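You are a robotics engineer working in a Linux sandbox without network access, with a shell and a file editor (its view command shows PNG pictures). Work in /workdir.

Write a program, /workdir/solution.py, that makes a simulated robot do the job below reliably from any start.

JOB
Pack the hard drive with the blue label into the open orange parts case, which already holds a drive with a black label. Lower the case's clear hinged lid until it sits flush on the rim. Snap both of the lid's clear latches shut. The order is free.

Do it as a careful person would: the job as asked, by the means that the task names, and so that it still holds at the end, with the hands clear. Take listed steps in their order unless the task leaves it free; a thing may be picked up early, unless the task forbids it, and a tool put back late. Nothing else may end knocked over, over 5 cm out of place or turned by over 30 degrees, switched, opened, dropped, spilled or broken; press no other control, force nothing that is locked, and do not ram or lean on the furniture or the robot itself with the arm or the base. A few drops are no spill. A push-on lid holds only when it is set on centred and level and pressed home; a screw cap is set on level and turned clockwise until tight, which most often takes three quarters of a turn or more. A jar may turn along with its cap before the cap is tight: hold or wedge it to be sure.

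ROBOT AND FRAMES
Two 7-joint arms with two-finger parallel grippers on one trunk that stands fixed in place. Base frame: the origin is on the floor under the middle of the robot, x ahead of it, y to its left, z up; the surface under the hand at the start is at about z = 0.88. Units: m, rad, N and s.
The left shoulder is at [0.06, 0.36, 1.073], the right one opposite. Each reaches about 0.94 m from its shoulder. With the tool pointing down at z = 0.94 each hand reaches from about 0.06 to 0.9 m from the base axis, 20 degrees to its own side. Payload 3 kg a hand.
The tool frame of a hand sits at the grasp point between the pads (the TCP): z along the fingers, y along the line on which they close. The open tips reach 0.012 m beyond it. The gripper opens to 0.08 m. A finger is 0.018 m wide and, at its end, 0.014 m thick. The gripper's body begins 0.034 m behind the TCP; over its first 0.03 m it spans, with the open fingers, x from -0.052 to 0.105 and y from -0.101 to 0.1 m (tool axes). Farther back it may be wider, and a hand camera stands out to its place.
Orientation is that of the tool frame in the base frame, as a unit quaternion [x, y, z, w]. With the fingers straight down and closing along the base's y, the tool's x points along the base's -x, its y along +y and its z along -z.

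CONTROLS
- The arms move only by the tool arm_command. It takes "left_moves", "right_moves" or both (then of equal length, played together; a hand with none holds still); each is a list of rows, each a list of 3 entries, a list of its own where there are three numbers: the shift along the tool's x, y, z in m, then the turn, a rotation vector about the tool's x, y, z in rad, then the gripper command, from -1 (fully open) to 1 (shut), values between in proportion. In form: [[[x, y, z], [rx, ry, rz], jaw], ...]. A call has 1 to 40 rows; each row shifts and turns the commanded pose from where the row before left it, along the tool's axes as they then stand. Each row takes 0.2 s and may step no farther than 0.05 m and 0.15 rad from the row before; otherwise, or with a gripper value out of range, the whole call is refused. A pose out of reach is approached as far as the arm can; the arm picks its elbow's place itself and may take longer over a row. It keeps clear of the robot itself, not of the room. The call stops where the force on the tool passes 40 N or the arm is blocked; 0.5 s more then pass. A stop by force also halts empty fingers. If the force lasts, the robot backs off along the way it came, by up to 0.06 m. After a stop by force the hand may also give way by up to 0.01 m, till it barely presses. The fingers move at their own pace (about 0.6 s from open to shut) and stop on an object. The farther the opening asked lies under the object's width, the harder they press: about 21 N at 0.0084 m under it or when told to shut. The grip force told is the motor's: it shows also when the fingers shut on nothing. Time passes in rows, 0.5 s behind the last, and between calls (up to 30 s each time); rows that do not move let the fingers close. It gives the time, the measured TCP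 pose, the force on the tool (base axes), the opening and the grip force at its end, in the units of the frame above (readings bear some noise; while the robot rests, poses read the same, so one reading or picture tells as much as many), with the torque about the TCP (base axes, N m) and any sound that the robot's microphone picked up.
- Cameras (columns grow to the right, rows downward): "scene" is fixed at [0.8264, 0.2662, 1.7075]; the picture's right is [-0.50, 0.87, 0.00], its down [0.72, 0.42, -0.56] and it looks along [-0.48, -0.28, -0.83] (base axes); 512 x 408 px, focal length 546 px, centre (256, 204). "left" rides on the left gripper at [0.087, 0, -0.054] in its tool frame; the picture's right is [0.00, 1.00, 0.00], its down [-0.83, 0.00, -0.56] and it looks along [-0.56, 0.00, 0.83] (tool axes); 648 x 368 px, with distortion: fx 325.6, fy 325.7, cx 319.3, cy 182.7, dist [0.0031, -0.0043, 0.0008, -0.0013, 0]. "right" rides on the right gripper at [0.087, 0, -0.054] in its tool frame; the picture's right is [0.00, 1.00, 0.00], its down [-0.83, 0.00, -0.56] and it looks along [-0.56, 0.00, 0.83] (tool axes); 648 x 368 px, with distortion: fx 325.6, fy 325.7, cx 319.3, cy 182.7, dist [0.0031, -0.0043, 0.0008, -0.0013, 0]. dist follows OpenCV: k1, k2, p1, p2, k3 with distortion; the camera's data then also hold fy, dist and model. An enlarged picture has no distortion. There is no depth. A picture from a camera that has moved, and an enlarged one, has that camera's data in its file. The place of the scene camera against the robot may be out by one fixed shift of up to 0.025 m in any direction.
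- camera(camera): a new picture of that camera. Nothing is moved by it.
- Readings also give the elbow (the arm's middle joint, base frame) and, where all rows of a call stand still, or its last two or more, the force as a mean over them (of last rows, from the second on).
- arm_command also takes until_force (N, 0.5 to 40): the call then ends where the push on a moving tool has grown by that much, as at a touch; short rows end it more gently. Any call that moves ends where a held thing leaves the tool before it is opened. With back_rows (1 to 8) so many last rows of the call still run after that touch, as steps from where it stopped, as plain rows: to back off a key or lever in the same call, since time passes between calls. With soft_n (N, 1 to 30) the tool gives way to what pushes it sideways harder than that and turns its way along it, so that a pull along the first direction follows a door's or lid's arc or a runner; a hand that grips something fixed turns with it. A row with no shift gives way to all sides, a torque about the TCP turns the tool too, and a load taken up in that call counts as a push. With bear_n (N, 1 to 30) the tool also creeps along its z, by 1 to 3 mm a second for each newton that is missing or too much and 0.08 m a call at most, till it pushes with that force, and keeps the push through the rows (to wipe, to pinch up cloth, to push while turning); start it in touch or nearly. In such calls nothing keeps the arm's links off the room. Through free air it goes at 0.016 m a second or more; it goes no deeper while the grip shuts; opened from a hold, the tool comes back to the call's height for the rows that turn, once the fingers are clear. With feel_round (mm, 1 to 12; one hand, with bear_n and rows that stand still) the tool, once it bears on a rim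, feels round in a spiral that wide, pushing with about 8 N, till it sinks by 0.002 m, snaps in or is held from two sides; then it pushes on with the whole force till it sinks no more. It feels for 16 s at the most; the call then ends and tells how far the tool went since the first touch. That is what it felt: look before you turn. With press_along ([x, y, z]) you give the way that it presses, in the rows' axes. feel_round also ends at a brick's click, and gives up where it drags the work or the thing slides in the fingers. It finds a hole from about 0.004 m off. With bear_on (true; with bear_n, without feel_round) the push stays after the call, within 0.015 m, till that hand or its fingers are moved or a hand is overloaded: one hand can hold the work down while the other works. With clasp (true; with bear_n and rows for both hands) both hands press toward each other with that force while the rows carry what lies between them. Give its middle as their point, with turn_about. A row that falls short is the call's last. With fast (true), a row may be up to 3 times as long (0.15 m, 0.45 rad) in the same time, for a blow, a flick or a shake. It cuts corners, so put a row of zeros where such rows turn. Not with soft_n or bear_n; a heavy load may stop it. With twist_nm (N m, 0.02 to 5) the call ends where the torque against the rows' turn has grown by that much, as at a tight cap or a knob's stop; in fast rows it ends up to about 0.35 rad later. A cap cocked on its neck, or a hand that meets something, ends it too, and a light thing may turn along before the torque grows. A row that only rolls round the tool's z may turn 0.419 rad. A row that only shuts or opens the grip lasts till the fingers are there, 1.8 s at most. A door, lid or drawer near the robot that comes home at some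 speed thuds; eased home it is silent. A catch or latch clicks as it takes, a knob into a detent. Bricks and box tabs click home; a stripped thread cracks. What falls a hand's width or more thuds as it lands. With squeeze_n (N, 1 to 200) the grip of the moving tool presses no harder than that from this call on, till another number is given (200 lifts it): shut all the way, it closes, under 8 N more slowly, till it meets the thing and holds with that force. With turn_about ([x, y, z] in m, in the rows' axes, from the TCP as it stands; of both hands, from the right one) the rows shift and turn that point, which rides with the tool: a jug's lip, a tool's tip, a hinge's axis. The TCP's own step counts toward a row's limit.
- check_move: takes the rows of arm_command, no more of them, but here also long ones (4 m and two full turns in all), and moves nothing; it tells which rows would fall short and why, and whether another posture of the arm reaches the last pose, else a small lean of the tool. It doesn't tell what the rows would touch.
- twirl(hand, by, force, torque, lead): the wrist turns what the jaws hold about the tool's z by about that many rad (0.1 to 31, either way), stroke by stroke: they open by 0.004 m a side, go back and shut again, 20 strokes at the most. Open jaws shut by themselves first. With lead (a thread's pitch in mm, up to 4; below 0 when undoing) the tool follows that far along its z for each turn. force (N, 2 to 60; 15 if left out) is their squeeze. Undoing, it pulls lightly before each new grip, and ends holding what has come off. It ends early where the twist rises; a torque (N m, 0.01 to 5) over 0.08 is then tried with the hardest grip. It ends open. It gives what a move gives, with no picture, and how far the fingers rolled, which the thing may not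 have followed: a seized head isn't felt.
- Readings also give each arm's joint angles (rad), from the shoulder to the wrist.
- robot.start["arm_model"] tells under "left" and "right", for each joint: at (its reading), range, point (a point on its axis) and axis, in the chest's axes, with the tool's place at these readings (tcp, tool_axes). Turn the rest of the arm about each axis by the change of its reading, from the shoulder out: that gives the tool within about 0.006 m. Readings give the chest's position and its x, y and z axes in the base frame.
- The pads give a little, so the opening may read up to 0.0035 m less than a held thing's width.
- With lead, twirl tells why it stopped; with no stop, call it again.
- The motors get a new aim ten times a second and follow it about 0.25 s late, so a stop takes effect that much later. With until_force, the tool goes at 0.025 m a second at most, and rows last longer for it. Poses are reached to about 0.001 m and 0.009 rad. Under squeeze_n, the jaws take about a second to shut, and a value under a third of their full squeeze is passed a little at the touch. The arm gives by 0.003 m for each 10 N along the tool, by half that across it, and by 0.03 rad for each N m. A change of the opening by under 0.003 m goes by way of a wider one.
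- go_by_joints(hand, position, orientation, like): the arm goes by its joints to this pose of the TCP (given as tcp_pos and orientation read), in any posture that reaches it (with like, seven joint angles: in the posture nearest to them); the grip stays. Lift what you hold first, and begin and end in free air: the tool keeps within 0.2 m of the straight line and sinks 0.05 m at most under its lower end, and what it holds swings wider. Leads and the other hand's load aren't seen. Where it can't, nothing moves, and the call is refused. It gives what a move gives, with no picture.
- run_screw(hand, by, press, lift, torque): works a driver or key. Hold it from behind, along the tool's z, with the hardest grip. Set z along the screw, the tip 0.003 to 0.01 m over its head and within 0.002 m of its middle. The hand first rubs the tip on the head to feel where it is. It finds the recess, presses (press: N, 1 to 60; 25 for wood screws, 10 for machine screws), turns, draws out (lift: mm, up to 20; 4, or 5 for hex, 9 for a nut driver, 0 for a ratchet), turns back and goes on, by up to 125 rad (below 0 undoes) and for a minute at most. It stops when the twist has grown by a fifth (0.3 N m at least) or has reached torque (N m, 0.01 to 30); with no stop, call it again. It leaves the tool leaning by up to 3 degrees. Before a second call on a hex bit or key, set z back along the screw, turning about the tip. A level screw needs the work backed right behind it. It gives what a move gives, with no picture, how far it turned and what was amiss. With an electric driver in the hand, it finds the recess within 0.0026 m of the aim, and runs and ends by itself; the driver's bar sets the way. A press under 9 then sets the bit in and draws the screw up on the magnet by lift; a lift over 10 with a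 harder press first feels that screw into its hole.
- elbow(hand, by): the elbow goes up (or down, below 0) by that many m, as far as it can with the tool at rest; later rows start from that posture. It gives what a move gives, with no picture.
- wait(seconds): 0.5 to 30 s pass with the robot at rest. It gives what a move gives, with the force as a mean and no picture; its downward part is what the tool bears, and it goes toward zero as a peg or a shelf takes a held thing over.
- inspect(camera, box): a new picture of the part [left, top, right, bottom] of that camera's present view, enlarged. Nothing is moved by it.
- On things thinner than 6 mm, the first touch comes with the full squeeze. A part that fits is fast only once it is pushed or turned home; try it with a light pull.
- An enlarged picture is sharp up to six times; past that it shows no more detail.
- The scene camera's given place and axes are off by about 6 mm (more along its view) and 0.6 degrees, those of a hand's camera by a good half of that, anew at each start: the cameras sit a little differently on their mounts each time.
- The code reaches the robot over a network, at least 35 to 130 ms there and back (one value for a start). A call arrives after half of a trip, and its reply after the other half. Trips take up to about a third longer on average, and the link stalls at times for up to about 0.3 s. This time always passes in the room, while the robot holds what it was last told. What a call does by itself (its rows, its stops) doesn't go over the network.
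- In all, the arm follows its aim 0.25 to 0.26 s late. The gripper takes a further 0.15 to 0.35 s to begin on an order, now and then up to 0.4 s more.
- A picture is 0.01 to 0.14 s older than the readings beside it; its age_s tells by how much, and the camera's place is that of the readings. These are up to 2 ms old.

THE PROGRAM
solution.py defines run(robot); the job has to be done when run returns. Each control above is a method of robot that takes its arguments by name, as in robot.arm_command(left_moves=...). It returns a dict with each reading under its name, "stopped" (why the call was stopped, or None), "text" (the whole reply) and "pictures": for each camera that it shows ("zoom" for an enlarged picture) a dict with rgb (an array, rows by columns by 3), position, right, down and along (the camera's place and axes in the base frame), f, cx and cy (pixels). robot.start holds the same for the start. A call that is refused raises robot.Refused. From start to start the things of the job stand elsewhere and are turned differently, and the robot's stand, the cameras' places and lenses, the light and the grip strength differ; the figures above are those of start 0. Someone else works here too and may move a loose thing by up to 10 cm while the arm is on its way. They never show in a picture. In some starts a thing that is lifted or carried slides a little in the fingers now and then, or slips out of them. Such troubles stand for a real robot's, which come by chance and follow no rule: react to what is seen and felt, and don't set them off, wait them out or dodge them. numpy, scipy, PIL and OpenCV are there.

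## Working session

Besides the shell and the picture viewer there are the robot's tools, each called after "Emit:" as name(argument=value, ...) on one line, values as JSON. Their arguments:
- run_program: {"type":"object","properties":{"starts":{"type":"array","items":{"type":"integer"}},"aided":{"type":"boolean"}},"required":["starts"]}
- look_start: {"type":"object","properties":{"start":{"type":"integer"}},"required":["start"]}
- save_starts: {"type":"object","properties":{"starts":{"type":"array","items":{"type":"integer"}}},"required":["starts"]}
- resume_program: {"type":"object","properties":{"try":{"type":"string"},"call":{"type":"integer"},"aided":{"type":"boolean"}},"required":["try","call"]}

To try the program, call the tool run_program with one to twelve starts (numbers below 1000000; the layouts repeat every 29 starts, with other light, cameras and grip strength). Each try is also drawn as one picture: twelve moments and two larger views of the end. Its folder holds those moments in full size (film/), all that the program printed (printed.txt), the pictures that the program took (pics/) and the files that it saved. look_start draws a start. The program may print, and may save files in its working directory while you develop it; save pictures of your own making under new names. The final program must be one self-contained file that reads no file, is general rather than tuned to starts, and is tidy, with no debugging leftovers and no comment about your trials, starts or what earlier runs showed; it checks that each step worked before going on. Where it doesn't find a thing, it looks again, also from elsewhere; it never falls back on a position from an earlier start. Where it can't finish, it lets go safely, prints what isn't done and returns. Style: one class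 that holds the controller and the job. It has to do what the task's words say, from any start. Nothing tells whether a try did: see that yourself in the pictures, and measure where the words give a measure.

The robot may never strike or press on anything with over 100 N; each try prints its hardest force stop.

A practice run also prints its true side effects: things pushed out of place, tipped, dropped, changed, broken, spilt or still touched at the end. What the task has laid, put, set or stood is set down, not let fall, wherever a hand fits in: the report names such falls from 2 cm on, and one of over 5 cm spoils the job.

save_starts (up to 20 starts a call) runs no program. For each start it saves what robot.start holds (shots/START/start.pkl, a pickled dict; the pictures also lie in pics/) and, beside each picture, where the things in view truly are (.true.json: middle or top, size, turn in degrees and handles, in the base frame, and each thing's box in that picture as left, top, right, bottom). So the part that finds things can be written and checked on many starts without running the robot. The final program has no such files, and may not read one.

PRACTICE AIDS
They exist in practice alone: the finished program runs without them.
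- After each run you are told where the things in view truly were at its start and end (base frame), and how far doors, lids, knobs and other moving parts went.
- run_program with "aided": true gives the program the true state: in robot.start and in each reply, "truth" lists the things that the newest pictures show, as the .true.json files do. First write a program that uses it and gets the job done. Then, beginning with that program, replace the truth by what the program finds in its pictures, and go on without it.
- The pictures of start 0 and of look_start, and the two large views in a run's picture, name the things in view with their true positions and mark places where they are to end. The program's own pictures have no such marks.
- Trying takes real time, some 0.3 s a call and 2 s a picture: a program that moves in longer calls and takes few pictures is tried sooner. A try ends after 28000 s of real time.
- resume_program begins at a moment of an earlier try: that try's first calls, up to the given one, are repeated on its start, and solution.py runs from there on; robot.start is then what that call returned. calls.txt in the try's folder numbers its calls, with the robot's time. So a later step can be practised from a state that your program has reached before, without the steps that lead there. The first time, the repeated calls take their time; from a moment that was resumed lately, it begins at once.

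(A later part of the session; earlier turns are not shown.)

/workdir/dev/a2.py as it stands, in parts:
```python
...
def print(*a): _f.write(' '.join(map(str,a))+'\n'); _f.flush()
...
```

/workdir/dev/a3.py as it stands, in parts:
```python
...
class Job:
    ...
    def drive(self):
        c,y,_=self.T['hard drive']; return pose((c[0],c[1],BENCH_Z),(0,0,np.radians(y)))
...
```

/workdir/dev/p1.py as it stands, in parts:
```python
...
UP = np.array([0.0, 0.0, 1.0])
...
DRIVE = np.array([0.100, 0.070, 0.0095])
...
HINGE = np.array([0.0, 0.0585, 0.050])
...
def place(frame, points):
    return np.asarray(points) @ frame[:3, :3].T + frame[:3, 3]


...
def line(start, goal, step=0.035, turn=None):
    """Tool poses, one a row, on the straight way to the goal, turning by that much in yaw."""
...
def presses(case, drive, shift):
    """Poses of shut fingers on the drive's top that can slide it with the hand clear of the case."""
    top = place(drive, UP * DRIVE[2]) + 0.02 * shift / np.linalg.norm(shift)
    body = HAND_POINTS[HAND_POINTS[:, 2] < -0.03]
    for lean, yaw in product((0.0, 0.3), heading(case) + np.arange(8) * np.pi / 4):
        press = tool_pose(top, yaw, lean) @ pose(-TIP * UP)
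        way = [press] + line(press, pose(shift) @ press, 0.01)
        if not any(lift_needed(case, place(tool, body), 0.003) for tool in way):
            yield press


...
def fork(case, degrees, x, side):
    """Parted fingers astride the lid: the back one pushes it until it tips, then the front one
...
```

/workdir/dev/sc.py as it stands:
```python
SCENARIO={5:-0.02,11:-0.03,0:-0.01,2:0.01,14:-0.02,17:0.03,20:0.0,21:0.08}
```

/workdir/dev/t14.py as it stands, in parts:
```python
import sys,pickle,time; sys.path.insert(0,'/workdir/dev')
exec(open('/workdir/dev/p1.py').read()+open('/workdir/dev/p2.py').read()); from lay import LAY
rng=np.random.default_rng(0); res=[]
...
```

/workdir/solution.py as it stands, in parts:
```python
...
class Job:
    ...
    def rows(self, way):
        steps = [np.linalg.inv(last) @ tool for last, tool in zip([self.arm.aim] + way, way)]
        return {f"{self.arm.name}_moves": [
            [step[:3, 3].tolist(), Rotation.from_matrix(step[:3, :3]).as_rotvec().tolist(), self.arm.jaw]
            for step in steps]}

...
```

Emit:
run_program(starts=[34,40,29,31,43,46,49,50])

```text
start 34: the program ran to its end; ended at 82 s after 73 calls; force stops 0; side effects: none; picture: runs/024_start34/film.png
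truly, at the start (base frame, m): hard drive middle [0.455, -0.247, 0.885], turned 61.0 degrees; orange parts case top [0.494, 0.162, 0.883], turned 66.0 degrees; parts case lid middle [0.438, 0.187, 0.988], turned to 92.0 degrees (shut 0.0, open 92.0); left case latch middle [0.412, 0.133, 1.064], turned to 80.0 degrees (shut 0.0, open 80.0); right case latch middle [0.462, 0.244, 1.064], turned to 80.0 degrees (shut 0.0, open 80.0); lithium cell middle [0.685, -0.13, 0.889], turned -90.0 degrees; parts case middle [0.496, 0.161, 0.903], turned 66.0 degrees; lithium cell middle [0.719, -0.13, 0.889], turned -90.0 degrees; hard drive middle [0.479, 0.129, 0.889], turned 66.0 degrees; lithium cell middle [0.753, -0.13, 0.889], turned -90.0 degrees; flex offcut middle [0.689, 0.08, 0.888], turned 44.0 degrees; test button middle [0.801, -0.066, 0.909], slid to -0.0 (shut 0.0, open 0.003); erase button middle [0.811, 0.126, 0.977], slid to -0.0 (shut 0.0, open 0.003); router board middle [0.71, -0.26, 0.887], turned -90.0 degrees; steel bracket middle [0.745, 0.089, 0.884], turned 111.0 degrees; precision screwdriver middle [0.53, 0.571, 0.891], turned -93.0 degrees
truly, at the end (base frame, m): hard drive middle [0.484, 0.124, 0.914], turned 134.0 degrees; orange parts case top [0.494, 0.162, 0.883], turned 66.0 degrees; parts case lid middle [0.437, 0.187, 0.988], turned to 92.0 degrees (shut 0.0, open 92.0); left case latch middle [0.412, 0.133, 1.064], turned to 80.0 degrees (shut 0.0, open 80.0); right case latch middle [0.462, 0.244, 1.064], turned to 80.0 degrees (shut 0.0, open 80.0); parts case middle [0.496, 0.161, 0.903], turned 66.0 degrees; hard drive middle [0.479, 0.129, 0.889], turned 66.0 degrees; flex offcut middle [0.689, 0.08, 0.888], turned 44.0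 degrees; erase button middle [0.811, 0.126, 0.977], slid to -0.0 (shut 0.0, open 0.003); antenna lead middle [0.443, 0.714, 0.87]; antenna lead middle [0.463, 0.708, 0.868]; steel bracket middle [0.745, 0.089, 0.884], turned 111.0 degrees; disk eraser switch middle [0.807, 0.256, 0.974], turned to -22.0 degrees (shut -22.0, open 22.0); screwdriver tray middle [0.532, 0.609, 0.9], turned -93.0 degrees; board fragment middle [0.7, 0.3, 0.884], turned -90.0 degrees; precision screwdriver middle [0.53, 0.571, 0.891], turned -93.0 degrees
truly, parts that move: parts case lid turns from 0 (shut) to 92 (open) degrees: 92 at the start, 92 to 92 on the way, 92 at the end; left case latch turns from 0 (shut) to 80 (open) degrees: 80 at the start, 80 to 80 on the way, 80 at the end; right case latch turns from 0 (shut) to 80 (open) degrees: 80 at the start, 80 to 80 on the way, 80 at the end; test button slides from 0 (shut) to 3 (open) mm: -0 at the start, -0 to -0 on the way, -0 at the end; erase button slides from 0 (shut) to 3 (open) mm: -0 at the start, -0 to -0 on the way, -0 at the end; laptop lid turns from 0 (shut) to 120 (open) degrees: -0 at the start, -0 to -0 on the way, -0 at the end; disk eraser switch turns from -22 (shut) to 22 (open) degrees: -22 at the start, -22 to -22 on the way, -22 at the end; preheater dial turns from 0 (shut) to 120 (open) degrees: 0 at the start, 0 to 0 on the way, 0 at the end
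Not done: pack the drive, lower the lid, snap the latches (the drive lies where it can't be gripped).

start 40: the program ran to its end; ended at 53 s after 52 calls; force stops 0; side effects: none; picture: runs/024_start40/film.png
truly, at the start (base frame, m): hard drive middle [0.556, -0.213, 0.885], turned 3.0 degrees; orange parts case top [0.541, 0.109, 0.883], turned 2.0 degrees; parts case lid middle [0.539, 0.17, 0.988], turned to 92.0 degrees (shut 0.0, open 92.0); left case latch middle [0.479, 0.17, 1.064], turned to 80.0 degrees (shut 0.0, open 80.0); right case latch middle [0.601, 0.173, 1.064], turned to 80.0 degrees (shut 0.0, open 80.0); precision screwdriver middle [0.48, 0.471, 0.891], turned -93.0 degrees; precision screwdriver middle [0.481, 0.497, 0.891], turned -93.0 degrees; screwdriver tray middle [0.482, 0.509, 0.9], turned -93.0 degrees; plastic offcut middle [0.577, 0.551, 0.922], turned -145.0 degrees; precision screwdriver middle [0.483, 0.523, 0.891], turned -93.0 degrees; board fragment middle [0.617, 0.507, 0.896], turned 131.0 degrees; choke coil middle [0.65, 0.501, 0.886], turned -180.0 degrees; capacitor middle [0.643, 0.513, 0.885], turned 83.0 degrees; erase button middle [0.761, 0.026, 0.977], slid to -0.0 (shut 0.0, open 0.003); tuner can middle [0.635, 0.534, 0.888], turned -86.0 degrees; plastic gear middle [0.667, 0.505, 0.892], turned -91.0 degrees
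truly, at the end (base frame, m): hard drive middle [0.522, 0.089, 0.918], turned -88.0 degrees; orange parts case top [0.541, 0.109, 0.883], turned 2.0 degrees; parts case lid middle [0.539, 0.17, 0.988], turned to 92.0 degrees (shut 0.0, open 92.0); left case latch middle [0.479, 0.17, 1.064], turned to 80.0 degrees (shut 0.0, open 80.0); right case latch middle [0.601, 0.173, 1.064], turned to 80.0 degrees (shut 0.0, open 80.0); parts case middle [0.541, 0.106, 0.903], turned 2.0 degrees; hard drive middle [0.505, 0.108, 0.889], turned 2.0 degrees; antenna lead middle [0.393, 0.614, 0.87]; erase button middle [0.761, 0.026, 0.977], slid to -0.0 (shut 0.0, open 0.003); antenna lead middle [0.413, 0.608, 0.868]; flex offcut middle [0.639, -0.02, 0.888], turned 44.0 degrees; disk eraser switch middle [0.757, 0.156, 0.974], turned to -22.0 degrees (shut -22.0, open 22.0); screwdriver tray middle [0.482, 0.509, 0.9], turned -93.0 degrees; steel bracket middle [0.695, -0.011, 0.884], turned 111.0 degrees; laptop lid middle [0.382, 0.793, 0.912], turned to -0.0 degrees (shut 0.0, open 120.0); board fragment middle [0.65, 0.2, 0.884], turned -90.0 degrees
truly, parts that move: parts case lid turns from 0 (shut) to 92 (open) degrees: 92 at the start, 92 to 92 on the way, 92 at the end; left case latch turns from 0 (shut) to 80 (open) degrees: 80 at the start, 80 to 80 on the way, 80 at the end; right case latch turns from 0 (shut) to 80 (open) degrees: 80 at the start, 80 to 80 on the way, 80 at the end; erase button slides from 0 (shut) to 3 (open) mm: -0 at the start, -0 to -0 on the way, -0 at the end; laptop lid turns from 0 (shut) to 120 (open) degrees: -0 at the start, -0 to -0 on the way, -0 at the end; disk eraser switch turns from -22 (shut) to 22 (open) degrees: -22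 at the start, -22 to -22 on the way, -22 at the end; test button slides from 0 (shut) to 3 (open) mm: -0 at the start, -0 to -0 on the way, -0 at the end; cell tester spring contact slides from 0 (shut) to 11 (open) mm: -0 at the start, -0 to -0 on the way, -0 at the end
Not done: pack the drive, lower the lid, snap the latches (the drive lies where it can't be gripped).

start 29: the program ran to its end; ended at 228 s after 189 calls; force stops 0; side effects: none; picture: runs/024_start29/film.png
truly, at the start (base frame, m): hard drive middle [0.442, -0.004, 0.885], turned 4.0 degrees; orange parts case top [0.586, 0.138, 0.883], turned -84.0 degrees; parts case lid middle [0.647, 0.144, 0.988], turned to 92.0 degrees (shut 0.0, open 92.0); left case latch middle [0.642, 0.204, 1.064], turned to 80.0 degrees (shut 0.0, open 80.0); right case latch middle [0.655, 0.083, 1.064], turned to 80.0 degrees (shut 0.0, open 80.0); lithium cell middle [0.685, -0.18, 0.889], turned -90.0 degrees; lithium cell middle [0.719, -0.18, 0.889], turned -90.0 degrees; flex offcut middle [0.689, 0.03, 0.888], turned 44.0 degrees; lithium cell middle [0.753, -0.18, 0.889], turned -90.0 degrees; hard drive middle [0.582, 0.174, 0.889], turned -84.0 degrees; test button middle [0.801, -0.116, 0.909], slid to -0.0 (shut 0.0, open 0.003); parts case middle [0.584, 0.138, 0.903], turned -84.0 degrees; erase button middle [0.811, 0.076, 0.977], slid to -0.0 (shut 0.0, open 0.003); router board middle [0.71, -0.31, 0.887], turned -90.0 degrees; steel bracket middle [0.745, 0.039, 0.884], turned 111.0 degrees; preheater dial middle [0.794, -0.326, 0.91], turned to 0.0 degrees (shut 0.0, open 120.0)
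truly, at the end (base frame, m): parts case lid middle [0.589, 0.138, 0.932], turned to -0.0 degrees (shut 0.0, open 92.0); left case latch middle [0.521, 0.192, 0.917], turned to -0.0 degrees (shut 0.0, open 80.0); right case latch middle [0.533, 0.071, 0.917], turned to -0.0 degrees (shut 0.0, open 80.0); parts case middle [0.587, 0.138, 0.903], turned -84.0 degrees; disk eraser switch middle [0.807, 0.206, 0.974], turned to -22.0 degrees (shut -22.0, open 22.0); erase button middle [0.811, 0.076, 0.977], slid to -0.0 (shut 0.0, open 0.003); board fragment middle [0.7, 0.25, 0.884], turned -90.0 degrees; flex offcut middle [0.689, 0.03, 0.888], turned 44.0 degrees; steel bracket middle [0.745, 0.039, 0.884], turned 111.0 degrees; monitor socket middle [0.77, 0.285, 0.886], turned -23.0 degrees; disk eraser drawer middle [0.861, 0.14, 0.909], slid to 0.0 (shut 0.0, open 0.125); disk eraser middle [0.93, 0.14, 0.945], turned -90.0 degrees; cell tester spring contact middle [0.88, -0.037, 0.944], slid to -0.0 (shut 0.0, open 0.011); test button middle [0.801, -0.116, 0.909], slid to -0.0 (shut 0.0, open 0.003); lithium cell middle [0.685, -0.18, 0.889], turned -90.0 degrees; cell tester middle [0.87, -0.07, 0.912], turned -90.0 degrees
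truly, parts that move: parts case lid turns from 0 (shut) to 92 (open) degrees: 92 at the start, -0 to 92 on the way, -0 at the end; left case latch turns from 0 (shut) to 80 (open) degrees: 80 at the start, -0 to 80 on the way, -0 at the end; right case latch turns from 0 (shut) to 80 (open) degrees: 80 at the start, -0 to 80 on the way, -0 at the end; test button slides from 0 (shut) to 3 (open) mm: -0 at the start, -0 to -0 on the way, -0 at the end; erase button slides from 0 (shut) to 3 (open) mm: -0 at the start, -0 to -0 on the way, -0 at the end; preheater dial turns from 0 (shut) to 120 (open) degrees: 0 at the start, 0 to 0 on the way, 0 at the end; laptop lid turns from 0 (shut) to 120 (open) degrees: -0 at the start, -0 to -0 on the way, -0 at the end; disk eraser switch turns from -22 (shut) to 22 (open) degrees: -22 at the start, -22 to -22 on the way, -22 at the end
The drive is packed, the lid is flush and both latches are shut.

start 31: the program ran to its end; ended at 217 s after 176 calls; force stops 0; side effects: none; picture: runs/024_start31/film.png
truly, at the start (base frame, m): hard drive middle [0.479, -0.239, 0.885], turned 43.0 degrees; orange parts case top [0.51, 0.193, 0.883], turned 47.0 degrees; parts case lid middle [0.465, 0.235, 0.988], turned to 92.0 degrees (shut 0.0, open 92.0); left case latch middle [0.423, 0.192, 1.064], turned to 80.0 degrees (shut 0.0, open 80.0); right case latch middle [0.506, 0.281, 1.064], turned to 80.0 degrees (shut 0.0, open 80.0); precision screwdriver middle [0.48, 0.521, 0.891], turned -93.0 degrees; screwdriver tray middle [0.482, 0.559, 0.9], turned -93.0 degrees; precision screwdriver middle [0.481, 0.547, 0.891], turned -93.0 degrees; hard drive middle [0.486, 0.166, 0.889], turned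 47.0 degrees; flex offcut middle [0.639, 0.03, 0.888], turned 44.0 degrees; precision screwdriver middle [0.483, 0.573, 0.891], turned -93.0 degrees; erase button middle [0.761, 0.076, 0.977], slid to -0.0 (shut 0.0, open 0.003); parts case middle [0.512, 0.191, 0.903], turned 47.0 degrees; plastic offcut middle [0.577, 0.601, 0.922], turned -145.0 degrees; board fragment middle [0.618, 0.557, 0.896], turned 131.0 degrees; steel bracket middle [0.695, 0.039, 0.884], turned 111.0 degrees
truly, at the end (base frame, m): parts case lid middle [0.509, 0.194, 0.932], turned to -0.0 degrees (shut 0.0, open 92.0); left case latch middle [0.513, 0.108, 0.917], turned to -0.0 degrees (shut 0.0, open 80.0); right case latch middle [0.597, 0.197, 0.917], turned to -0.0 degrees (shut 0.0, open 80.0); parts case middle [0.511, 0.192, 0.903], turned 47.0 degrees; disk eraser switch middle [0.757, 0.206, 0.974], turned to -22.0 degrees (shut -22.0, open 22.0); board fragment middle [0.65, 0.25, 0.884], turned -90.0 degrees; monitor socket middle [0.72, 0.285, 0.886], turned -23.0 degrees; flex offcut middle [0.639, 0.03, 0.888], turned 44.0 degrees; steel bracket middle [0.695, 0.039, 0.884], turned 111.0 degrees; disk eraser drawer middle [0.811, 0.14, 0.909], slid to 0.0 (shut 0.0, open 0.125); disk eraser middle [0.88, 0.14, 0.945], turned -90.0 degrees; screwdriver tray middle [0.482, 0.559, 0.9], turned -93.0 degrees; hard drive middle [0.87, 0.275, 0.885], turned 0.0 degrees; cell tester spring contact middle [0.83, -0.037, 0.944], slid to -0.0 (shut 0.0, open 0.011)
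truly, parts that move: parts case lid turns from 0 (shut) to 92 (open) degrees: 92 at the start, -0 to 92 on the way, -0 at the end; left case latch turns from 0 (shut) to 80 (open) degrees: 80 at the start, -0 to 80 on the way, -0 at the end; right case latch turns from 0 (shut) to 80 (open) degrees: 80 at the start, -0 to 80 on the way, -0 at the end; erase button slides from 0 (shut) to 3 (open) mm: -0 at the start, -0 to -0 on the way, -0 at the end; laptop lid turns from 0 (shut) to 120 (open) degrees: -0 at the start, -0 to -0 on the way, -0 at the end; disk eraser switch turns from -22 (shut) to 22 (open) degrees: -22 at the start, -22 to -22 on the way, -22 at the end; preheater dial turns from 0 (shut) to 120 (open) degrees: 0 at the start, 0 to 0 on the way, 0 at the end; test button slides from 0 (shut) to 3 (open) mm: -0 at the start, -0 to -0 on the way, -0 at the end
The drive is packed, the lid is flush and both latches are shut.

start 43: the program ran to its end; ended at 161 s after 129 calls; force stops 0; side effects: none; picture: runs/024_start43/film.png
truly, at the start (base frame, m): hard drive middle [0.431, -0.066, 0.885], turned -12.0 degrees; orange parts case top [0.427, 0.162, 0.883], turned 54.0 degrees; parts case lid middle [0.377, 0.198, 0.988], turned to 92.0 degrees (shut 0.0, open 92.0); left case latch middle [0.341, 0.151, 1.064], turned to 80.0 degrees (shut 0.0, open 80.0); right case latch middle [0.413, 0.249, 1.064], turned to 80.0 degrees (shut 0.0, open 80.0); erase button middle [0.711, 0.126, 0.977], slid to -0.0 (shut 0.0, open 0.003); test button middle [0.701, -0.066, 0.909], slid to -0.0 (shut 0.0, open 0.003); lithium cell middle [0.585, -0.13, 0.889], turned -90.0 degrees; cell tester spring contact middle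 [0.78, 0.013, 0.944], slid to -0.0 (shut 0.0, open 0.011); flex offcut middle [0.589, 0.08, 0.888], turned 44.0 degrees; lithium cell middle [0.619, -0.13, 0.889], turned -90.0 degrees; lithium cell middle [0.653, -0.13, 0.889], turned -90.0 degrees; steel bracket middle [0.645, 0.089, 0.884], turned 111.0 degrees; cell tester middle [0.77, -0.02, 0.912], turned -90.0 degrees; disk eraser switch middle [0.707, 0.256, 0.974], turned to -22.0 degrees (shut -22.0, open 22.0); hard drive middle [0.406, 0.133, 0.889], turned 54.0 degrees
truly, at the end (base frame, m): hard drive middle [0.39, 0.117, 0.898], turned -37.0 degrees; orange parts case top [0.425, 0.163, 0.883], turned 53.0 degrees; parts case lid middle [0.425, 0.163, 0.932], turned to -0.0 degrees (shut 0.0, open 92.0); left case latch middle [0.438, 0.078, 0.917], turned to 0.0 degrees (shut 0.0, open 80.0); right case latch middle [0.512, 0.175, 0.917], turned to -0.0 degrees (shut 0.0, open 80.0); parts case middle [0.427, 0.162, 0.903], turned 53.0 degrees; hard drive middle [0.403, 0.135, 0.889], turned 53.0 degrees; screwdriver tray middle [0.432, 0.609, 0.9], turned -93.0 degrees; precision screwdriver middle [0.431, 0.597, 0.891], turned -93.0 degrees; precision screwdriver middle [0.433, 0.623, 0.891], turned -93.0 degrees; flex offcut middle [0.589, 0.08, 0.888], turned 44.0 degrees; erase button middle [0.711, 0.126, 0.977], slid to -0.0 (shut 0.0, open 0.003); plastic offcut middle [0.527, 0.651, 0.922], turned -145.0 degrees; disk eraser switch middle [0.707, 0.256, 0.974], turned to -22.0 degrees (shut -22.0, open 22.0); steel bracket middle [0.645, 0.089, 0.884], turned 111.0 degrees; board fragment middle [0.6, 0.3, 0.884], turned -90.0 degrees
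truly, parts that move: parts case lid turns from 0 (shut) to 92 (open) degrees: 92 at the start, -0 to 92 on the way, -0 at the end; left case latch turns from 0 (shut) to 80 (open) degrees: 80 at the start, 0 to 80 on the way, 0 at the end; right case latch turns from 0 (shut) to 80 (open) degrees: 80 at the start, -0 to 80 on the way, -0 at the end; erase button slides from 0 (shut) to 3 (open) mm: -0 at the start, -0 to -0 on the way, -0 at the end; test button slides from 0 (shut) to 3 (open) mm: -0 at the start, -0 to -0 on the way, -0 at the end; cell tester spring contact slides from 0 (shut) to 11 (open) mm: -0 at the start, -0 to -0 on the way, -0 at the end; disk eraser switch turns from -22 (shut) to 22 (open) degrees: -22 at the start, -22 to -22 on the way, -22 at the end; laptop lid turns from 0 (shut) to 120 (open) degrees: -0 at the start, -0 to -0 on the way, -0 at the end
The drive is packed, the lid is flush and both latches are shut.

start 46: the program ran to its end; ended at 281 s after 231 calls; force stops 0; side effects: none; picture: runs/024_start46/film.png
truly, at the start (base frame, m): hard drive middle [0.504, -0.385, 0.885], turned -127.0 degrees; orange parts case top [0.491, -0.048, 0.883], turned -83.0 degrees; parts case lid middle [0.552, -0.041, 0.988], turned to 92.0 degrees (shut 0.0, open 92.0); left case latch middle [0.547, 0.019, 1.064], turned to 80.0 degrees (shut 0.0, open 80.0); right case latch middle [0.561, -0.102, 1.064], turned to 80.0 degrees (shut 0.0, open 80.0); router board middle [0.66, -0.31, 0.887], turned -90.0 degrees; preheater dial middle [0.744, -0.326, 0.91], turned to 0.0 degrees (shut 0.0, open 120.0); choke coil middle [0.65, -0.385, 0.883], turned 86.0 degrees; lithium cell middle [0.635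, -0.18, 0.889], turned -90.0 degrees; lithium cell middle [0.669, -0.18, 0.889], turned -90.0 degrees; flex offcut middle [0.633, -0.454, 0.887], turned 153.0 degrees; lithium cell middle [0.703, -0.18, 0.889], turned -90.0 degrees; erase button middle [0.761, 0.076, 0.977], slid to -0.0 (shut 0.0, open 0.003); board preheater middle [0.84, -0.27, 0.916], turned -90.0 degrees; test button middle [0.751, -0.116, 0.909], slid to -0.0 (shut 0.0, open 0.003); scrap scale tare button middle [0.694, -0.535, 0.899], slid to -0.0 (shut 0.0, open 0.002)
truly, at the end (base frame, m): parts case lid middle [0.493, -0.048, 0.932], turned to -0.0 degrees (shut 0.0, open 92.0); left case latch middle [0.424, 0.004, 0.917], turned to -0.0 degrees (shut 0.0, open 80.0); right case latch middle [0.439, -0.117, 0.917], turned to -0.0 degrees (shut 0.0, open 80.0); parts case middle [0.491, -0.048, 0.903], turned -83.0 degrees; flex offcut middle [0.639, 0.03, 0.888], turned 44.0 degrees; lithium cell middle [0.635, -0.18, 0.889], turned -90.0 degrees; steel bracket middle [0.695, 0.039, 0.884], turned 111.0 degrees; lithium cell middle [0.669, -0.18, 0.889], turned -90.0 degrees; test button middle [0.751, -0.116, 0.909], slid to -0.0 (shut 0.0, open 0.003); lithium cell middle [0.703, -0.18, 0.889], turned -90.0 degrees; cell tester middle [0.82, -0.07, 0.912], turned -90.0 degrees; board fragment middle [0.65, 0.25, 0.884], turned -90.0 degrees; router board middle [0.66, -0.31, 0.887], turned -90.0 degrees; disk eraser drawer middle [0.811, 0.14, 0.909], slid to 0.0 (shut 0.0, open 0.125)
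truly, parts that move: parts case lid turns from 0 (shut) to 92 (open) degrees: 92 at the start, -0 to 92 on the way, -0 at the end; left case latch turns from 0 (shut) to 80 (open) degrees: 80 at the start, -0 to 80 on the way, -0 at the end; right case latch turns from 0 (shut) to 80 (open) degrees: 80 at the start, -0 to 80 on the way, -0 at the end; preheater dial turns from 0 (shut) to 120 (open) degrees: 0 at the start, 0 to 0 on the way, 0 at the end; erase button slides from 0 (shut) to 3 (open) mm: -0 at the start, -0 to -0 on the way, -0 at the end; test button slides from 0 (shut) to 3 (open) mm: -0 at the start, -0 to -0 on the way, -0 at the end; scrap scale tare button slides from 0 (shut) to 2 (open) mm: -0 at the start, -0 to -0 on the way, -0 at the end; disk eraser switch turns from -22 (shut) to 22 (open) degrees: -22 at the start, -22 to -22 on the way, -22 at the end
The drive is packed, the lid is flush and both latches are shut.

start 49: the program ran to its end; ended at 139 s after 116 calls; force stops 0; side effects: none; picture: runs/024_start49/film.png
truly, at the start (base frame, m): hard drive middle [0.403, -0.072, 0.885], turned -177.0 degrees; orange parts case top [0.485, 0.218, 0.883], turned -54.0 degrees; parts case lid middle [0.535, 0.254, 0.988], turned to 92.0 degrees (shut 0.0, open 92.0); left case latch middle [0.501, 0.303, 1.064], turned to 80.0 degrees (shut 0.0, open 80.0); right case latch middle [0.572, 0.204, 1.064], turned to 80.0 degrees (shut 0.0, open 80.0); plastic offcut middle [0.577, 0.601, 0.922], turned -145.0 degrees; screwdriver tray middle [0.482, 0.559, 0.9], turned -93.0 degrees; precision screwdriver middle [0.48, 0.521, 0.891], turned -93.0 degrees; precision screwdriver middle [0.481, 0.547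, 0.891], turned -93.0 degrees; precision screwdriver middle [0.483, 0.573, 0.891], turned -93.0 degrees; board fragment middle [0.618, 0.557, 0.896], turned 131.0 degrees; tuner can middle [0.635, 0.584, 0.888], turned -86.0 degrees; antenna lead middle [0.413, 0.658, 0.868]; capacitor middle [0.643, 0.563, 0.885], turned 83.0 degrees; spindle motor middle [0.634, 0.626, 0.891], turned -90.0 degrees; choke coil middle [0.65, 0.551, 0.886], turned -180.0 degrees
truly, at the end (base frame, m): parts case lid middle [0.487, 0.219, 0.932], turned to -0.0 degrees (shut 0.0, open 92.0); left case latch middle [0.401, 0.231, 0.917], turned to -0.0 degrees (shut 0.0, open 80.0); right case latch middle [0.473, 0.132, 0.917], turned to -0.0 degrees (shut 0.0, open 80.0); parts case middle [0.485, 0.218, 0.903], turned -54.0 degrees; board fragment middle [0.65, 0.25, 0.884], turned -90.0 degrees; disk eraser switch middle [0.757, 0.206, 0.974], turned to -22.0 degrees (shut -22.0, open 22.0); monitor socket middle [0.72, 0.285, 0.886], turned -23.0 degrees; erase button middle [0.761, 0.076, 0.977], slid to -0.0 (shut 0.0, open 0.003); flex offcut middle [0.639, 0.03, 0.888], turned 44.0 degrees; steel bracket middle [0.695, 0.039, 0.884], turned 111.0 degrees; precision screwdriver middle [0.481, 0.547, 0.891], turned -93.0 degrees; screwdriver tray middle [0.482, 0.559, 0.9], turned -93.0 degrees; disk eraser drawer middle [0.811, 0.14, 0.909], slid to 0.0 (shut 0.0, open 0.125); precision screwdriver middle [0.483, 0.573, 0.891], turned -93.0 degrees; board fragment middle [0.618, 0.557, 0.896], turned 131.0 degrees
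truly, parts that move: parts case lid turns from 0 (shut) to 92 (open) degrees: 92 at the start, -0 to 92 on the way, -0 at the end; left case latch turns from 0 (shut) to 80 (open) degrees: 80 at the start, -0 to 80 on the way, -0 at the end; right case latch turns from 0 (shut) to 80 (open) degrees: 80 at the start, -0 to 80 on the way, -0 at the end; laptop lid turns from 0 (shut) to 120 (open) degrees: -0 at the start, -0 to -0 on the way, -0 at the end; erase button slides from 0 (shut) to 3 (open) mm: -0 at the start, -0 to -0 on the way, -0 at the end; disk eraser switch turns from -22 (shut) to 22 (open) degrees: -22 at the start, -22 to -22 on the way, -22 at the end; disk eraser drawer slides from 0 (shut) to 125 (open) mm: 0 at the start, 0 to 0 on the way, 0 at the end; test button slides from 0 (shut) to 3 (open) mm: -0 at the start, -0 to -0 on the way, -0 at the end
The drive is packed, the lid is flush and both latches are shut.

start 50: the program ran to its end; ended at 178 s after 139 calls; force stops 0; side effects: none; picture: runs/024_start50/film.png
truly, at the start (base frame, m): hard drive middle [0.611, -0.328, 0.885], turned -93.0 degrees; orange parts case top [0.481, 0.141, 0.883], turned 71.0 degrees; parts case lid middle [0.423, 0.161, 0.988], turned to 92.0 degrees (shut 0.0, open 92.0); left case latch middle [0.402, 0.105, 1.064], turned to 80.0 degrees (shut 0.0, open 80.0); right case latch middle [0.442, 0.22, 1.064], turned to 80.0 degrees (shut 0.0, open 80.0); parts case middle [0.483, 0.14, 0.903], turned 71.0 degrees; hard drive middle [0.469, 0.107, 0.889], turned 71.0 degrees; lithium cell middle [0.685, -0.13, 0.889], turned -90.0 degrees; precision screwdriver middle [0.53, 0.571, 0.891], turned -93.0 degrees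; lithium cell middle [0.719, -0.13, 0.889], turned -90.0 degrees; board fragment middle [0.7, 0.3, 0.884], turned -90.0 degrees; precision screwdriver middle [0.531, 0.597, 0.891], turned -93.0 degrees; screwdriver tray middle [0.532, 0.609, 0.9], turned -93.0 degrees; lithium cell middle [0.753, -0.13, 0.889], turned -90.0 degrees
truly, at the end (base frame, m): parts case lid middle [0.477, 0.141, 0.932], turned to -0.0 degrees (shut 0.0, open 92.0); left case latch middle [0.518, 0.065, 0.917], turned to -0.0 degrees (shut 0.0, open 80.0); right case latch middle [0.556, 0.181, 0.917], turned to -0.0 degrees (shut 0.0, open 80.0); parts case middle [0.479, 0.141, 0.903], turned 72.0 degrees; flex offcut middle [0.689, 0.08, 0.888], turned 44.0 degrees; board fragment middle [0.7, 0.3, 0.884], turned -90.0 degrees; disk eraser switch middle [0.807, 0.256, 0.974], turned to -22.0 degrees (shut -22.0, open 22.0); steel bracket middle [0.745, 0.089, 0.884], turned 111.0 degrees; monitor socket middle [0.77, 0.335, 0.886], turned -23.0 degrees; lithium cell middle [0.685, -0.13, 0.889], turned -90.0 degrees
truly, parts that move: parts case lid turns from 0 (shut) to 92 (open) degrees: 92 at the start, -0 to 92 on the way, -0 at the end; left case latch turns from 0 (shut) to 80 (open) degrees: 80 at the start, -0 to 80 on the way, -0 at the end; right case latch turns from 0 (shut) to 80 (open) degrees: 80 at the start, -0 to 80 on the way, -0 at the end; laptop lid turns from 0 (shut) to 120 (open) degrees: -0 at the start, -0 to -0 on the way, -0 at the end; erase button slides from 0 (shut) to 3 (open) mm: -0 at the start, -0 to -0 on the way, -0 at the end; disk eraser switch turns from -22 (shut) to 22 (open) degrees: -22 at the start, -22 to -22 on the way, -22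 at the end; preheater dial turns from 0 (shut) to 120 (open) degrees: 0 at the start, 0 to 0 on the way, 0 at the end; test button slides from 0 (shut) to 3 (open) mm: -0 at the start, -0 to -0 on the way, -0 at the end
The drive is packed, the lid is flush and both latches are shut.
```

```bash
cd /workdir && python - <<'E'
p=open('dev/p1.py').read()
p=p.replace('''    top = place(drive, UP * DRIVE[2]) + 0.02 * shift / np.linalg.norm(shift)
''','''    away = (drive[:3, 3] - place(case, HINGE)) * (1, 1, 0)
    top = place(drive, UP * DRIVE[2]) + 0.02 * away / np.linalg.norm(away)
''')
open('dev/p1.py','w').write(p)
E
python dev/t14.py; cat dev/p1.py dev/p2.py dev/dbg.py dev/lay.py dev/sc.py dev/hook.py > solution.py; grep -E "DROP|drag|< find_drive|< close_in|X " runs/024_start{29,31,43,46,49,50}/log.txt | grep -v click | sed -E 's/q \[[^]]*\]//; s/runs.024_start//; s/.log.txt//' | cut -c1-120
```

```text
{0: 143, 1: 74, 2: 10, 3: 3, 4: 1, 5: 1}
29:< close_in False  drive [0.442 -0.004 -0.0000 4 t0]
29:< find_drive None  drive [0.503 -0.079 -0.0001 -3 t0]
29:< close_in True  drive [0.503 -0.079 -0.0005 -3 t0]
29:X arm_command 63.0 stopped in row 13 (left hand): the held thing left the tool; the commanded pose is now the  
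29:DROP at [ 0.071 -0.051  0.057]
29:< find_drive None  drive [0.527 -0.004 -0.0001 -13 t0]
29:> drag [-0.061 -0.035  0.   ] t=72.8 l
29:< drag None 
29:< find_drive None  drive [0.468 -0.038 -0.0001 -13 t0]
29:< close_in True  drive [0.468 -0.038 -0.0004 -14 t0]
29:  X arm_command 122.5 stopped in row 8 (left hand): the held thing left the tool; the commanded pose is now the   
29:< find_drive None  drive [0.466 -0.036 -0.0001 -13 t0]
29:< close_in True  drive [0.466 -0.037 -0.0006 -13 t0]
29:< find_drive None  drive [0.584 0.158 0.0134 5 t0]
31:< close_in True  drive [0.480 -0.239 -0.0004 43 t0]
31:X arm_command 40.6 stopped in row 9 (right hand): the held thing left the tool; the commanded pose is now the  
31:DROP at [-0.277 -0.22   0.029]
31:< find_drive None  drive [0.483 -0.227 -0.0001 47 t0]
31:< close_in False  drive [0.483 -0.227 -0.0000 47 t0]
31:< find_drive None  drive [0.481 -0.146 -0.0000 47 t0]
31:< close_in True  drive [0.481 -0.146 -0.0002 47 t0]
31:  X arm_command 91.6 stopped in row 13 (right hand): the held thing left the tool; the commanded pose is now th  
31:< find_drive None  drive [0.483 -0.050 -0.0001 83 t0]
31:< close_in True  drive [0.483 -0.050 -0.0004 83 t0]
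31:< find_drive None  drive [0.497 0.177 0.0134 137 t0]
31:  X arm_command 179.4 stopped in row 23 (left hand): the force on the tool changed by as much as was asked; the   thu
43:< close_in True  drive [0.430 -0.068 -0.0008 -12 t0]
43:DROP at [-0.058 -0.041  0.057]
43:< find_drive None  drive [0.419 0.094 0.0140 -31 t0]
43:> drag [-0.004  0.05   0.   ] t=74.3 r
43:< drag None 
43:< find_drive None  drive [0.392 0.115 0.0134 -37 t0]
46:< close_in True  drive [0.503 -0.384 -0.0008 -127 t0]
46:DROP at [ 0.134 -0.017  0.058]
46:< find_drive None  drive [0.491 -0.188 -0.0000 178 t0]
46:> drag [-0.   -0.07  0.  ] t=52.7 r
46:< drag None 
46:< find_drive None  drive [0.494 -0.257 -0.0001 174 t0]
46:> drag [-0.   -0.07  0.  ] t=81.2 r
46:< drag None 
46:< find_drive None  drive [0.494 -0.323 -0.0000 173 t0]
46:< close_in True  drive [0.495 -0.323 -0.0005 173 t0]
46:  X arm_command 132.2 stopped in row 10 (right hand): the held thing left the tool; the commanded pose is now th  
46:< find_drive None  drive [0.491 -0.270 -0.0000 176 t0]
46:< close_in True  drive [0.491 -0.270 -0.0006 176 t0]
46:  X arm_command 155.5 stopped in row 3 (right hand): the held thing left the tool; the commanded pose is now the  
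46:< find_drive None  drive [0.490 -0.268 -0.0000 176 t0]
46:< close_in True  drive [0.491 -0.269 -0.0004 176 t0]
46:< find_drive None  drive [0.487 -0.027 0.0135 -173 t0]
49:< close_in True  drive [0.404 -0.072 -0.0007 -177 t0]
49:DROP at [ 0.009 -0.062  0.057]
49:< find_drive None  drive [0.399 0.144 -0.0001 -141 t0]
49:< close_in True  drive [0.400 0.144 -0.0002 -142 t0]
49:< find_drive None  drive [0.473 0.235 0.0134 -144 t0]
50:< close_in True  drive [0.610 -0.327 -0.0020 -93 t0]
50:DROP at [-0.18  -0.128  0.033]
50:< find_drive None  drive [0.542 -0.072 -0.0001 -40 t0]
50:< close_in True  drive [0.541 -0.071 -0.0014 -40 t0]
50:< find_drive None  drive [0.473 0.123 0.0134 -19 t0]
50:  X arm_command 137.6  [] thud
```

Emit:
run_program(starts=[34,40])

```text
start 34: the program ran to its end; ended at 185 s after 143 calls; force stops 0; side effects: none; picture: runs/025_start34/film.png
truly, at the start (base frame, m): hard drive middle [0.455, -0.247, 0.885], turned 61.0 degrees; orange parts case top [0.494, 0.162, 0.883], turned 66.0 degrees; parts case lid middle [0.438, 0.187, 0.988], turned to 92.0 degrees (shut 0.0, open 92.0); left case latch middle [0.412, 0.133, 1.064], turned to 80.0 degrees (shut 0.0, open 80.0); right case latch middle [0.462, 0.244, 1.064], turned to 80.0 degrees (shut 0.0, open 80.0); lithium cell middle [0.685, -0.13, 0.889], turned -90.0 degrees; parts case middle [0.496, 0.161, 0.903], turned 66.0 degrees; lithium cell middle [0.719, -0.13, 0.889], turned -90.0 degrees; hard drive middle [0.479, 0.129, 0.889], turned 66.0 degrees; lithium cell middle [0.753, -0.13, 0.889], turned -90.0 degrees; flex offcut middle [0.689, 0.08, 0.888], turned 44.0 degrees; test button middle [0.801, -0.066, 0.909], slid to -0.0 (shut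 0.0, open 0.003); erase button middle [0.811, 0.126, 0.977], slid to -0.0 (shut 0.0, open 0.003); router board middle [0.71, -0.26, 0.887], turned -90.0 degrees; steel bracket middle [0.745, 0.089, 0.884], turned 111.0 degrees; precision screwdriver middle [0.53, 0.571, 0.891], turned -93.0 degrees
truly, at the end (base frame, m): parts case lid middle [0.492, 0.163, 0.932], turned to -0.0 degrees (shut 0.0, open 92.0); left case latch middle [0.525, 0.083, 0.917], turned to -0.0 degrees (shut 0.0, open 80.0); right case latch middle [0.574, 0.195, 0.917], turned to -0.0 degrees (shut 0.0, open 80.0); parts case middle [0.494, 0.162, 0.903], turned 67.0 degrees; flex offcut middle [0.689, 0.08, 0.888], turned 44.0 degrees; board fragment middle [0.7, 0.3, 0.884], turned -90.0 degrees; erase button middle [0.811, 0.126, 0.977], slid to -0.0 (shut 0.0, open 0.003); disk eraser switch middle [0.807, 0.256, 0.974], turned to -22.0 degrees (shut -22.0, open 22.0); steel bracket middle [0.745, 0.089, 0.884], turned 111.0 degrees; monitor socket middle [0.77, 0.335, 0.886], turned -23.0 degrees; disk eraser drawer middle [0.861, 0.19, 0.909], slid to 0.0 (shut 0.0, open 0.125); lithium cell middle [0.685, -0.13, 0.889], turned -90.0 degrees
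truly, parts that move: parts case lid turns from 0 (shut) to 92 (open) degrees: 92 at the start, -0 to 92 on the way, -0 at the end; left case latch turns from 0 (shut) to 80 (open) degrees: 80 at the start, -0 to 80 on the way, -0 at the end; right case latch turns from 0 (shut) to 80 (open) degrees: 80 at the start, -0 to 80 on the way, -0 at the end; test button slides from 0 (shut) to 3 (open) mm: -0 at the start, -0 to -0 on the way, -0 at the end; erase button slides from 0 (shut) to 3 (open) mm: -0 at the start, -0 to -0 on the way, -0 at the end; laptop lid turns from 0 (shut) to 120 (open) degrees: -0 at the start, -0 to -0 on the way, -0 at the end; disk eraser switch turns from -22 (shut) to 22 (open) degrees: -22 at the start, -22 to -22 on the way, -22 at the end; preheater dial turns from 0 (shut) to 120 (open) degrees: 0 at the start, 0 to 0 on the way, 0 at the end
The drive is packed, the lid is flush and both latches are shut.

start 40: the program ran to its end; ended at 251 s after 237 calls; force stops 0; side effects: none; picture: runs/025_start40/film.png
truly, at the start (base frame, m): hard drive middle [0.556, -0.213, 0.885], turned 3.0 degrees; orange parts case top [0.541, 0.109, 0.883], turned 2.0 degrees; parts case lid middle [0.539, 0.17, 0.988], turned to 92.0 degrees (shut 0.0, open 92.0); left case latch middle [0.479, 0.17, 1.064], turned to 80.0 degrees (shut 0.0, open 80.0); right case latch middle [0.601, 0.173, 1.064], turned to 80.0 degrees (shut 0.0, open 80.0); precision screwdriver middle [0.48, 0.471, 0.891], turned -93.0 degrees; precision screwdriver middle [0.481, 0.497, 0.891], turned -93.0 degrees; screwdriver tray middle [0.482, 0.509, 0.9], turned -93.0 degrees; plastic offcut middle [0.577, 0.551, 0.922], turned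 -145.0 degrees; precision screwdriver middle [0.483, 0.523, 0.891], turned -93.0 degrees; board fragment middle [0.617, 0.507, 0.896], turned 131.0 degrees; choke coil middle [0.65, 0.501, 0.886], turned -180.0 degrees; capacitor middle [0.643, 0.513, 0.885], turned 83.0 degrees; erase button middle [0.761, 0.026, 0.977], slid to -0.0 (shut 0.0, open 0.003); tuner can middle [0.635, 0.534, 0.888], turned -86.0 degrees; plastic gear middle [0.667, 0.505, 0.892], turned -91.0 degrees
truly, at the end (base frame, m): hard drive middle [0.524, 0.098, 0.916], turned -88.0 degrees; orange parts case top [0.541, 0.108, 0.883], turned 2.0 degrees; parts case lid middle [0.539, 0.17, 0.988], turned to 92.0 degrees (shut 0.0, open 92.0); left case latch middle [0.479, 0.169, 1.064], turned to 80.0 degrees (shut 0.0, open 80.0); right case latch middle [0.601, 0.173, 1.064], turned to 80.0 degrees (shut 0.0, open 80.0); parts case middle [0.541, 0.106, 0.903], turned 2.0 degrees; hard drive middle [0.505, 0.108, 0.889], turned 2.0 degrees; antenna lead middle [0.393, 0.614, 0.87]; antenna lead middle [0.413, 0.608, 0.868]; disk eraser switch middle [0.757, 0.156, 0.974], turned to -22.0 degrees (shut -22.0, open 22.0); erase button middle [0.761, 0.026, 0.977], slid to -0.0 (shut 0.0, open 0.003); flex offcut middle [0.639, -0.02, 0.888], turned 44.0 degrees; board fragment middle [0.65, 0.2, 0.884], turned -90.0 degrees; screwdriver tray middle [0.482, 0.509, 0.9], turned -93.0 degrees; laptop lid middle [0.382, 0.793, 0.912], turned to -0.0 degrees (shut 0.0, open 120.0); steel bracket middle [0.695, -0.011, 0.884], turned 111.0 degrees
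truly, parts that move: parts case lid turns from 0 (shut) to 92 (open) degrees: 92 at the start, 92 to 92 on the way, 92 at the end; left case latch turns from 0 (shut) to 80 (open) degrees: 80 at the start, 80 to 80 on the way, 80 at the end; right case latch turns from 0 (shut) to 80 (open) degrees: 80 at the start, 80 to 80 on the way, 80 at the end; erase button slides from 0 (shut) to 3 (open) mm: -0 at the start, -0 to -0 on the way, -0 at the end; laptop lid turns from 0 (shut) to 120 (open) degrees: -0 at the start, -0 to -0 on the way, -0 at the end; disk eraser switch turns from -22 (shut) to 22 (open) degrees: -22 at the start, -22 to -22 on the way, -22 at the end; test button slides from 0 (shut) to 3 (open) mm: -0 at the start, -0 to -0 on the way, -0 at the end; cell tester spring contact slides from 0 (shut) to 11 (open) mm: -0 at the start, -0 to -0 on the way, -0 at the end
Not done: pack the drive, lower the lid, snap the latches (the drive would not go into the case).
```

```bash
cd /workdir && grep -n -B8 -A12 "thu" runs/024_start31/log.txt | tail -24 | cut -c1-200; grep -n -B8 -A10 "thud" runs/024_start50/log.txt | cut -c1-200; grep -E "DROP|drag|< find_drive|< touch" runs/025_start40/log.txt | sed -E 's/q \[[^]]*\]//' | head -24; grep -l -E "thu" runs/*/log.txt
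```

```text
86-    > measure_case [0.511 0.192 0.0015 47 t0] t=138.7 l
87-      fit orange [1.   1.   1.   0.91] [0.511 0.193 0.0000 47 t0]
88-      fit orange [1.   1.   1.   0.91] [0.511 0.193 0.0000 47 t0]
89-      fit orange [0.64 1.   1.   1.  ] [0.511 0.193 0.0000 -133 t0]
90-    < measure_case True q [ 0.4 -0.3 -0.   2.2 -0.1  1.1 -2.8] case [0.511 0.193 0.0000 47 t0]
91-  < follow_case True q [ 0.4 -0.3 -0.   2.2 -0.1  1.1 -2.8] case [0.511 0.193 0.0000 47 t0]
92-< choose_fork (-0.061, 1) q [ 0.4 -0.3 -0.   2.2 -0.1  1.1 -2.8]
93-> lower_lid 92 -0.0610 1 t=154.5 l
94:  X arm_command 179.4 stopped in row 23 (left hand): the force on the tool changed by as much as was asked; the   thud
95-< lower_lid None q [ 0.3 -0.   0.2  2.  -0.   1.2 -1.8]
96-> see_shut_lid t=186.4 l
97-  fit shade [1.] [0.510 0.193 0.0004 47 t0]
98-< see_shut_lid view q [ 0.2 -0.3  0.2  2.2 -0.2  1.2 -1.9] case [0.510 0.193 0.0004 47 t0]
99-> press_lid t=188.3 l
100-  > touch [0.545 0.161 0.0674 47 t0] 0.0040 t=192.2 l
101-  < touch -0.0005 q [ 0.2  0.1  0.1  2.3 -0.   0.8 -1.9]
102-< press_lid True q [ 0.2  0.1  0.2  2.3 -0.   0.8 -1.9]
103-> snap -0.0610 t=196.6 l
104-  X arm_command 202.2  [] click
105-< snap True q [ 0.4  0.4  0.2  1.8 -0.2  1.4 -1.7]
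106-> snap 0.0610 t=203.4 l
50-    > measure_case [0.481 0.141 0.0001 71 t0] t=92.6 l
51-      fit orange [1.   1.   1.   0.87] [0.480 0.140 0.0001 71 t0]
52-      fit orange [1.   1.   1.   0.87] [0.480 0.140 0.0002 71 t0]
53-      fit orange [0.6 1.  1.  1. ] [0.480 0.140 0.0002 -109 t0]
54-    < measure_case True q [ 0.5 -0.3  0.   2.2 -0.1  1.1 -2.8] case [0.480 0.140 0.0002 71 t0]
55-  < follow_case True q [ 0.5 -0.3  0.   2.2 -0.1  1.1 -2.8] case [0.480 0.140 0.0002 71 t0]
56-< choose_fork (0.061, 1) q [ 0.5 -0.3  0.   2.2 -0.1  1.1 -2.8]
57-> lower_lid 92 0.0610 1 t=108.0 l
58:  X arm_command 137.6  [] thud
59-< lower_lid None q [ 0.2  0.   0.1  1.9 -0.   1.2 -1.6]
60-> see_shut_lid t=144.5 l
61-  fit shade [1.] [0.477 0.140 0.0004 71 t0]
62-< see_shut_lid view q [ 0.3 -0.3  0.2  2.1 -0.1  1.3 -1.4] case [0.477 0.140 0.0004 71 t0]
63-> press_lid t=146.3 l
64-  > touch [0.522 0.124 0.0674 71 t0] 0.0040 t=150.2 l
65-  < touch -0.0005 q [ 0.3  0.1  0.2  2.3 -0.   0.7 -1.4]
66-< press_lid True q [ 0.3  0.   0.2  2.3 -0.   0.8 -1.4]
67-> snap -0.0610 t=154.5 l
68-  X arm_command 161.0  [] click
  < touch 0.0004 
DROP at [-0.016 -0.03   0.057]
< find_drive None  drive [0.524 0.085 0.0319 -88 t24]
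> drag [-0.003  0.038  0.   ] t=46.1 r
  < touch 0.0173 
< drag None 
< find_drive None  drive [0.524 0.084 0.0319 -88 t24]
> drag [-0.003  0.039  0.   ] t=69.0 r
  < touch 0.0160 
< drag None 
< find_drive None  drive [0.524 0.085 0.0314 -88 t24]
> drag [-0.003  0.037  0.   ] t=91.7 r
  < touch 0.0159 
< drag None 
< find_drive None  drive [0.525 0.087 0.0314 -88 t23]
> drag [-0.004  0.035  0.   ] t=114.9 r
  < touch 0.0164 
< drag None 
< find_drive None  drive [0.524 0.088 0.0314 -88 t23]
> drag [-0.003  0.034  0.   ] t=137.8 r
  < touch 0.0125 
< drag None 
< find_drive None  drive [0.524 0.091 0.0302 -88 t22]
> drag [-0.003  0.029  0.   ] t=159.7 r
runs/019_start11/log.txt
runs/019_start6/log.txt
runs/022_start30/log.txt
runs/022_start35/log.txt
runs/022_start36/log.txt
runs/022_start41/log.txt
runs/023_start36/log.txt
runs/024_start31/log.txt
runs/024_start50/log.txt
```

```bash
cd /workdir && ls runs/024_start50; grep -n "" runs/024_start50/calls.txt | sed -n '88,112p' | cut -c1-200
```

```text
calls.txt
film
film.png
log.pkl
log.txt
pics
printed.txt
solution.py
88:88 105.0 s check_move
89:89 108.0 s arm_command
90:90 108.0 s camera
91:91 109.4 s arm_command
92:92 109.5 s check_move
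93:93 113.1 s arm_command
94:94 113.9 s arm_command
95:95 116.5 s arm_command
96:96 117.3 s arm_command
97:97 118.1 s arm_command
98:98 122.1 s arm_command
99:99 122.9 s arm_command
100:100 123.7 s arm_command
101:101 127.7 s arm_command
102:102 128.5 s arm_command
103:103 129.3 s arm_command
104:104 130.2 s arm_command
105:105 132.2 s arm_command
106:106 137.6 s arm_command
107:107 139.6 s arm_command
108:108 141.4 s arm_command
109:109 141.4 s check_move
110:110 143.3 s arm_command
111:111 144.5 s arm_command
112:112 144.6 s check_move
```

```bash
cd /workdir && cat > dev/r1.py <<'E'

def run(robot):
    I=np.eye(4); X,SIDE=0.061,1
    last=fork(I,10,X,SIDE)
    def lidang(r):
        return [(t['name'][:14],t.get('turned to') or t) for t in r['truth'] if 'lid' in t['name'] or 'latch' in t['name']]
    r=robot.camera(camera='left'); print([t for t in r['truth'] if 'case' in str(t)][:3])
    for a in (9,7,5,3,2,1,0,-1,-2,-3):
        goal=fork(I,a,X,SIDE); way=line(last,goal,0.0007); rows=[]
        for t in way:
            s=np.linalg.inv(last)@t; last=t
            rows.append([s[:3,3].tolist(),Rotation.from_matrix(s[:3,:3]).as_rotvec().tolist(),0.0])
        r=robot.arm_command(left_moves=rows)
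        c=robot.camera(camera='left')
        print(a,r['left_tcp_pos'],r['left_force'],r.get('heard'),[[v for k,v in t.items() if 'turn' in k or 'stand' in k or 'angle' in k] for t in c['truth'] if 'case l' in str(t)])
E
cat dev/p1.py dev/r1.py > solution.py
```

```text
(no output)
```

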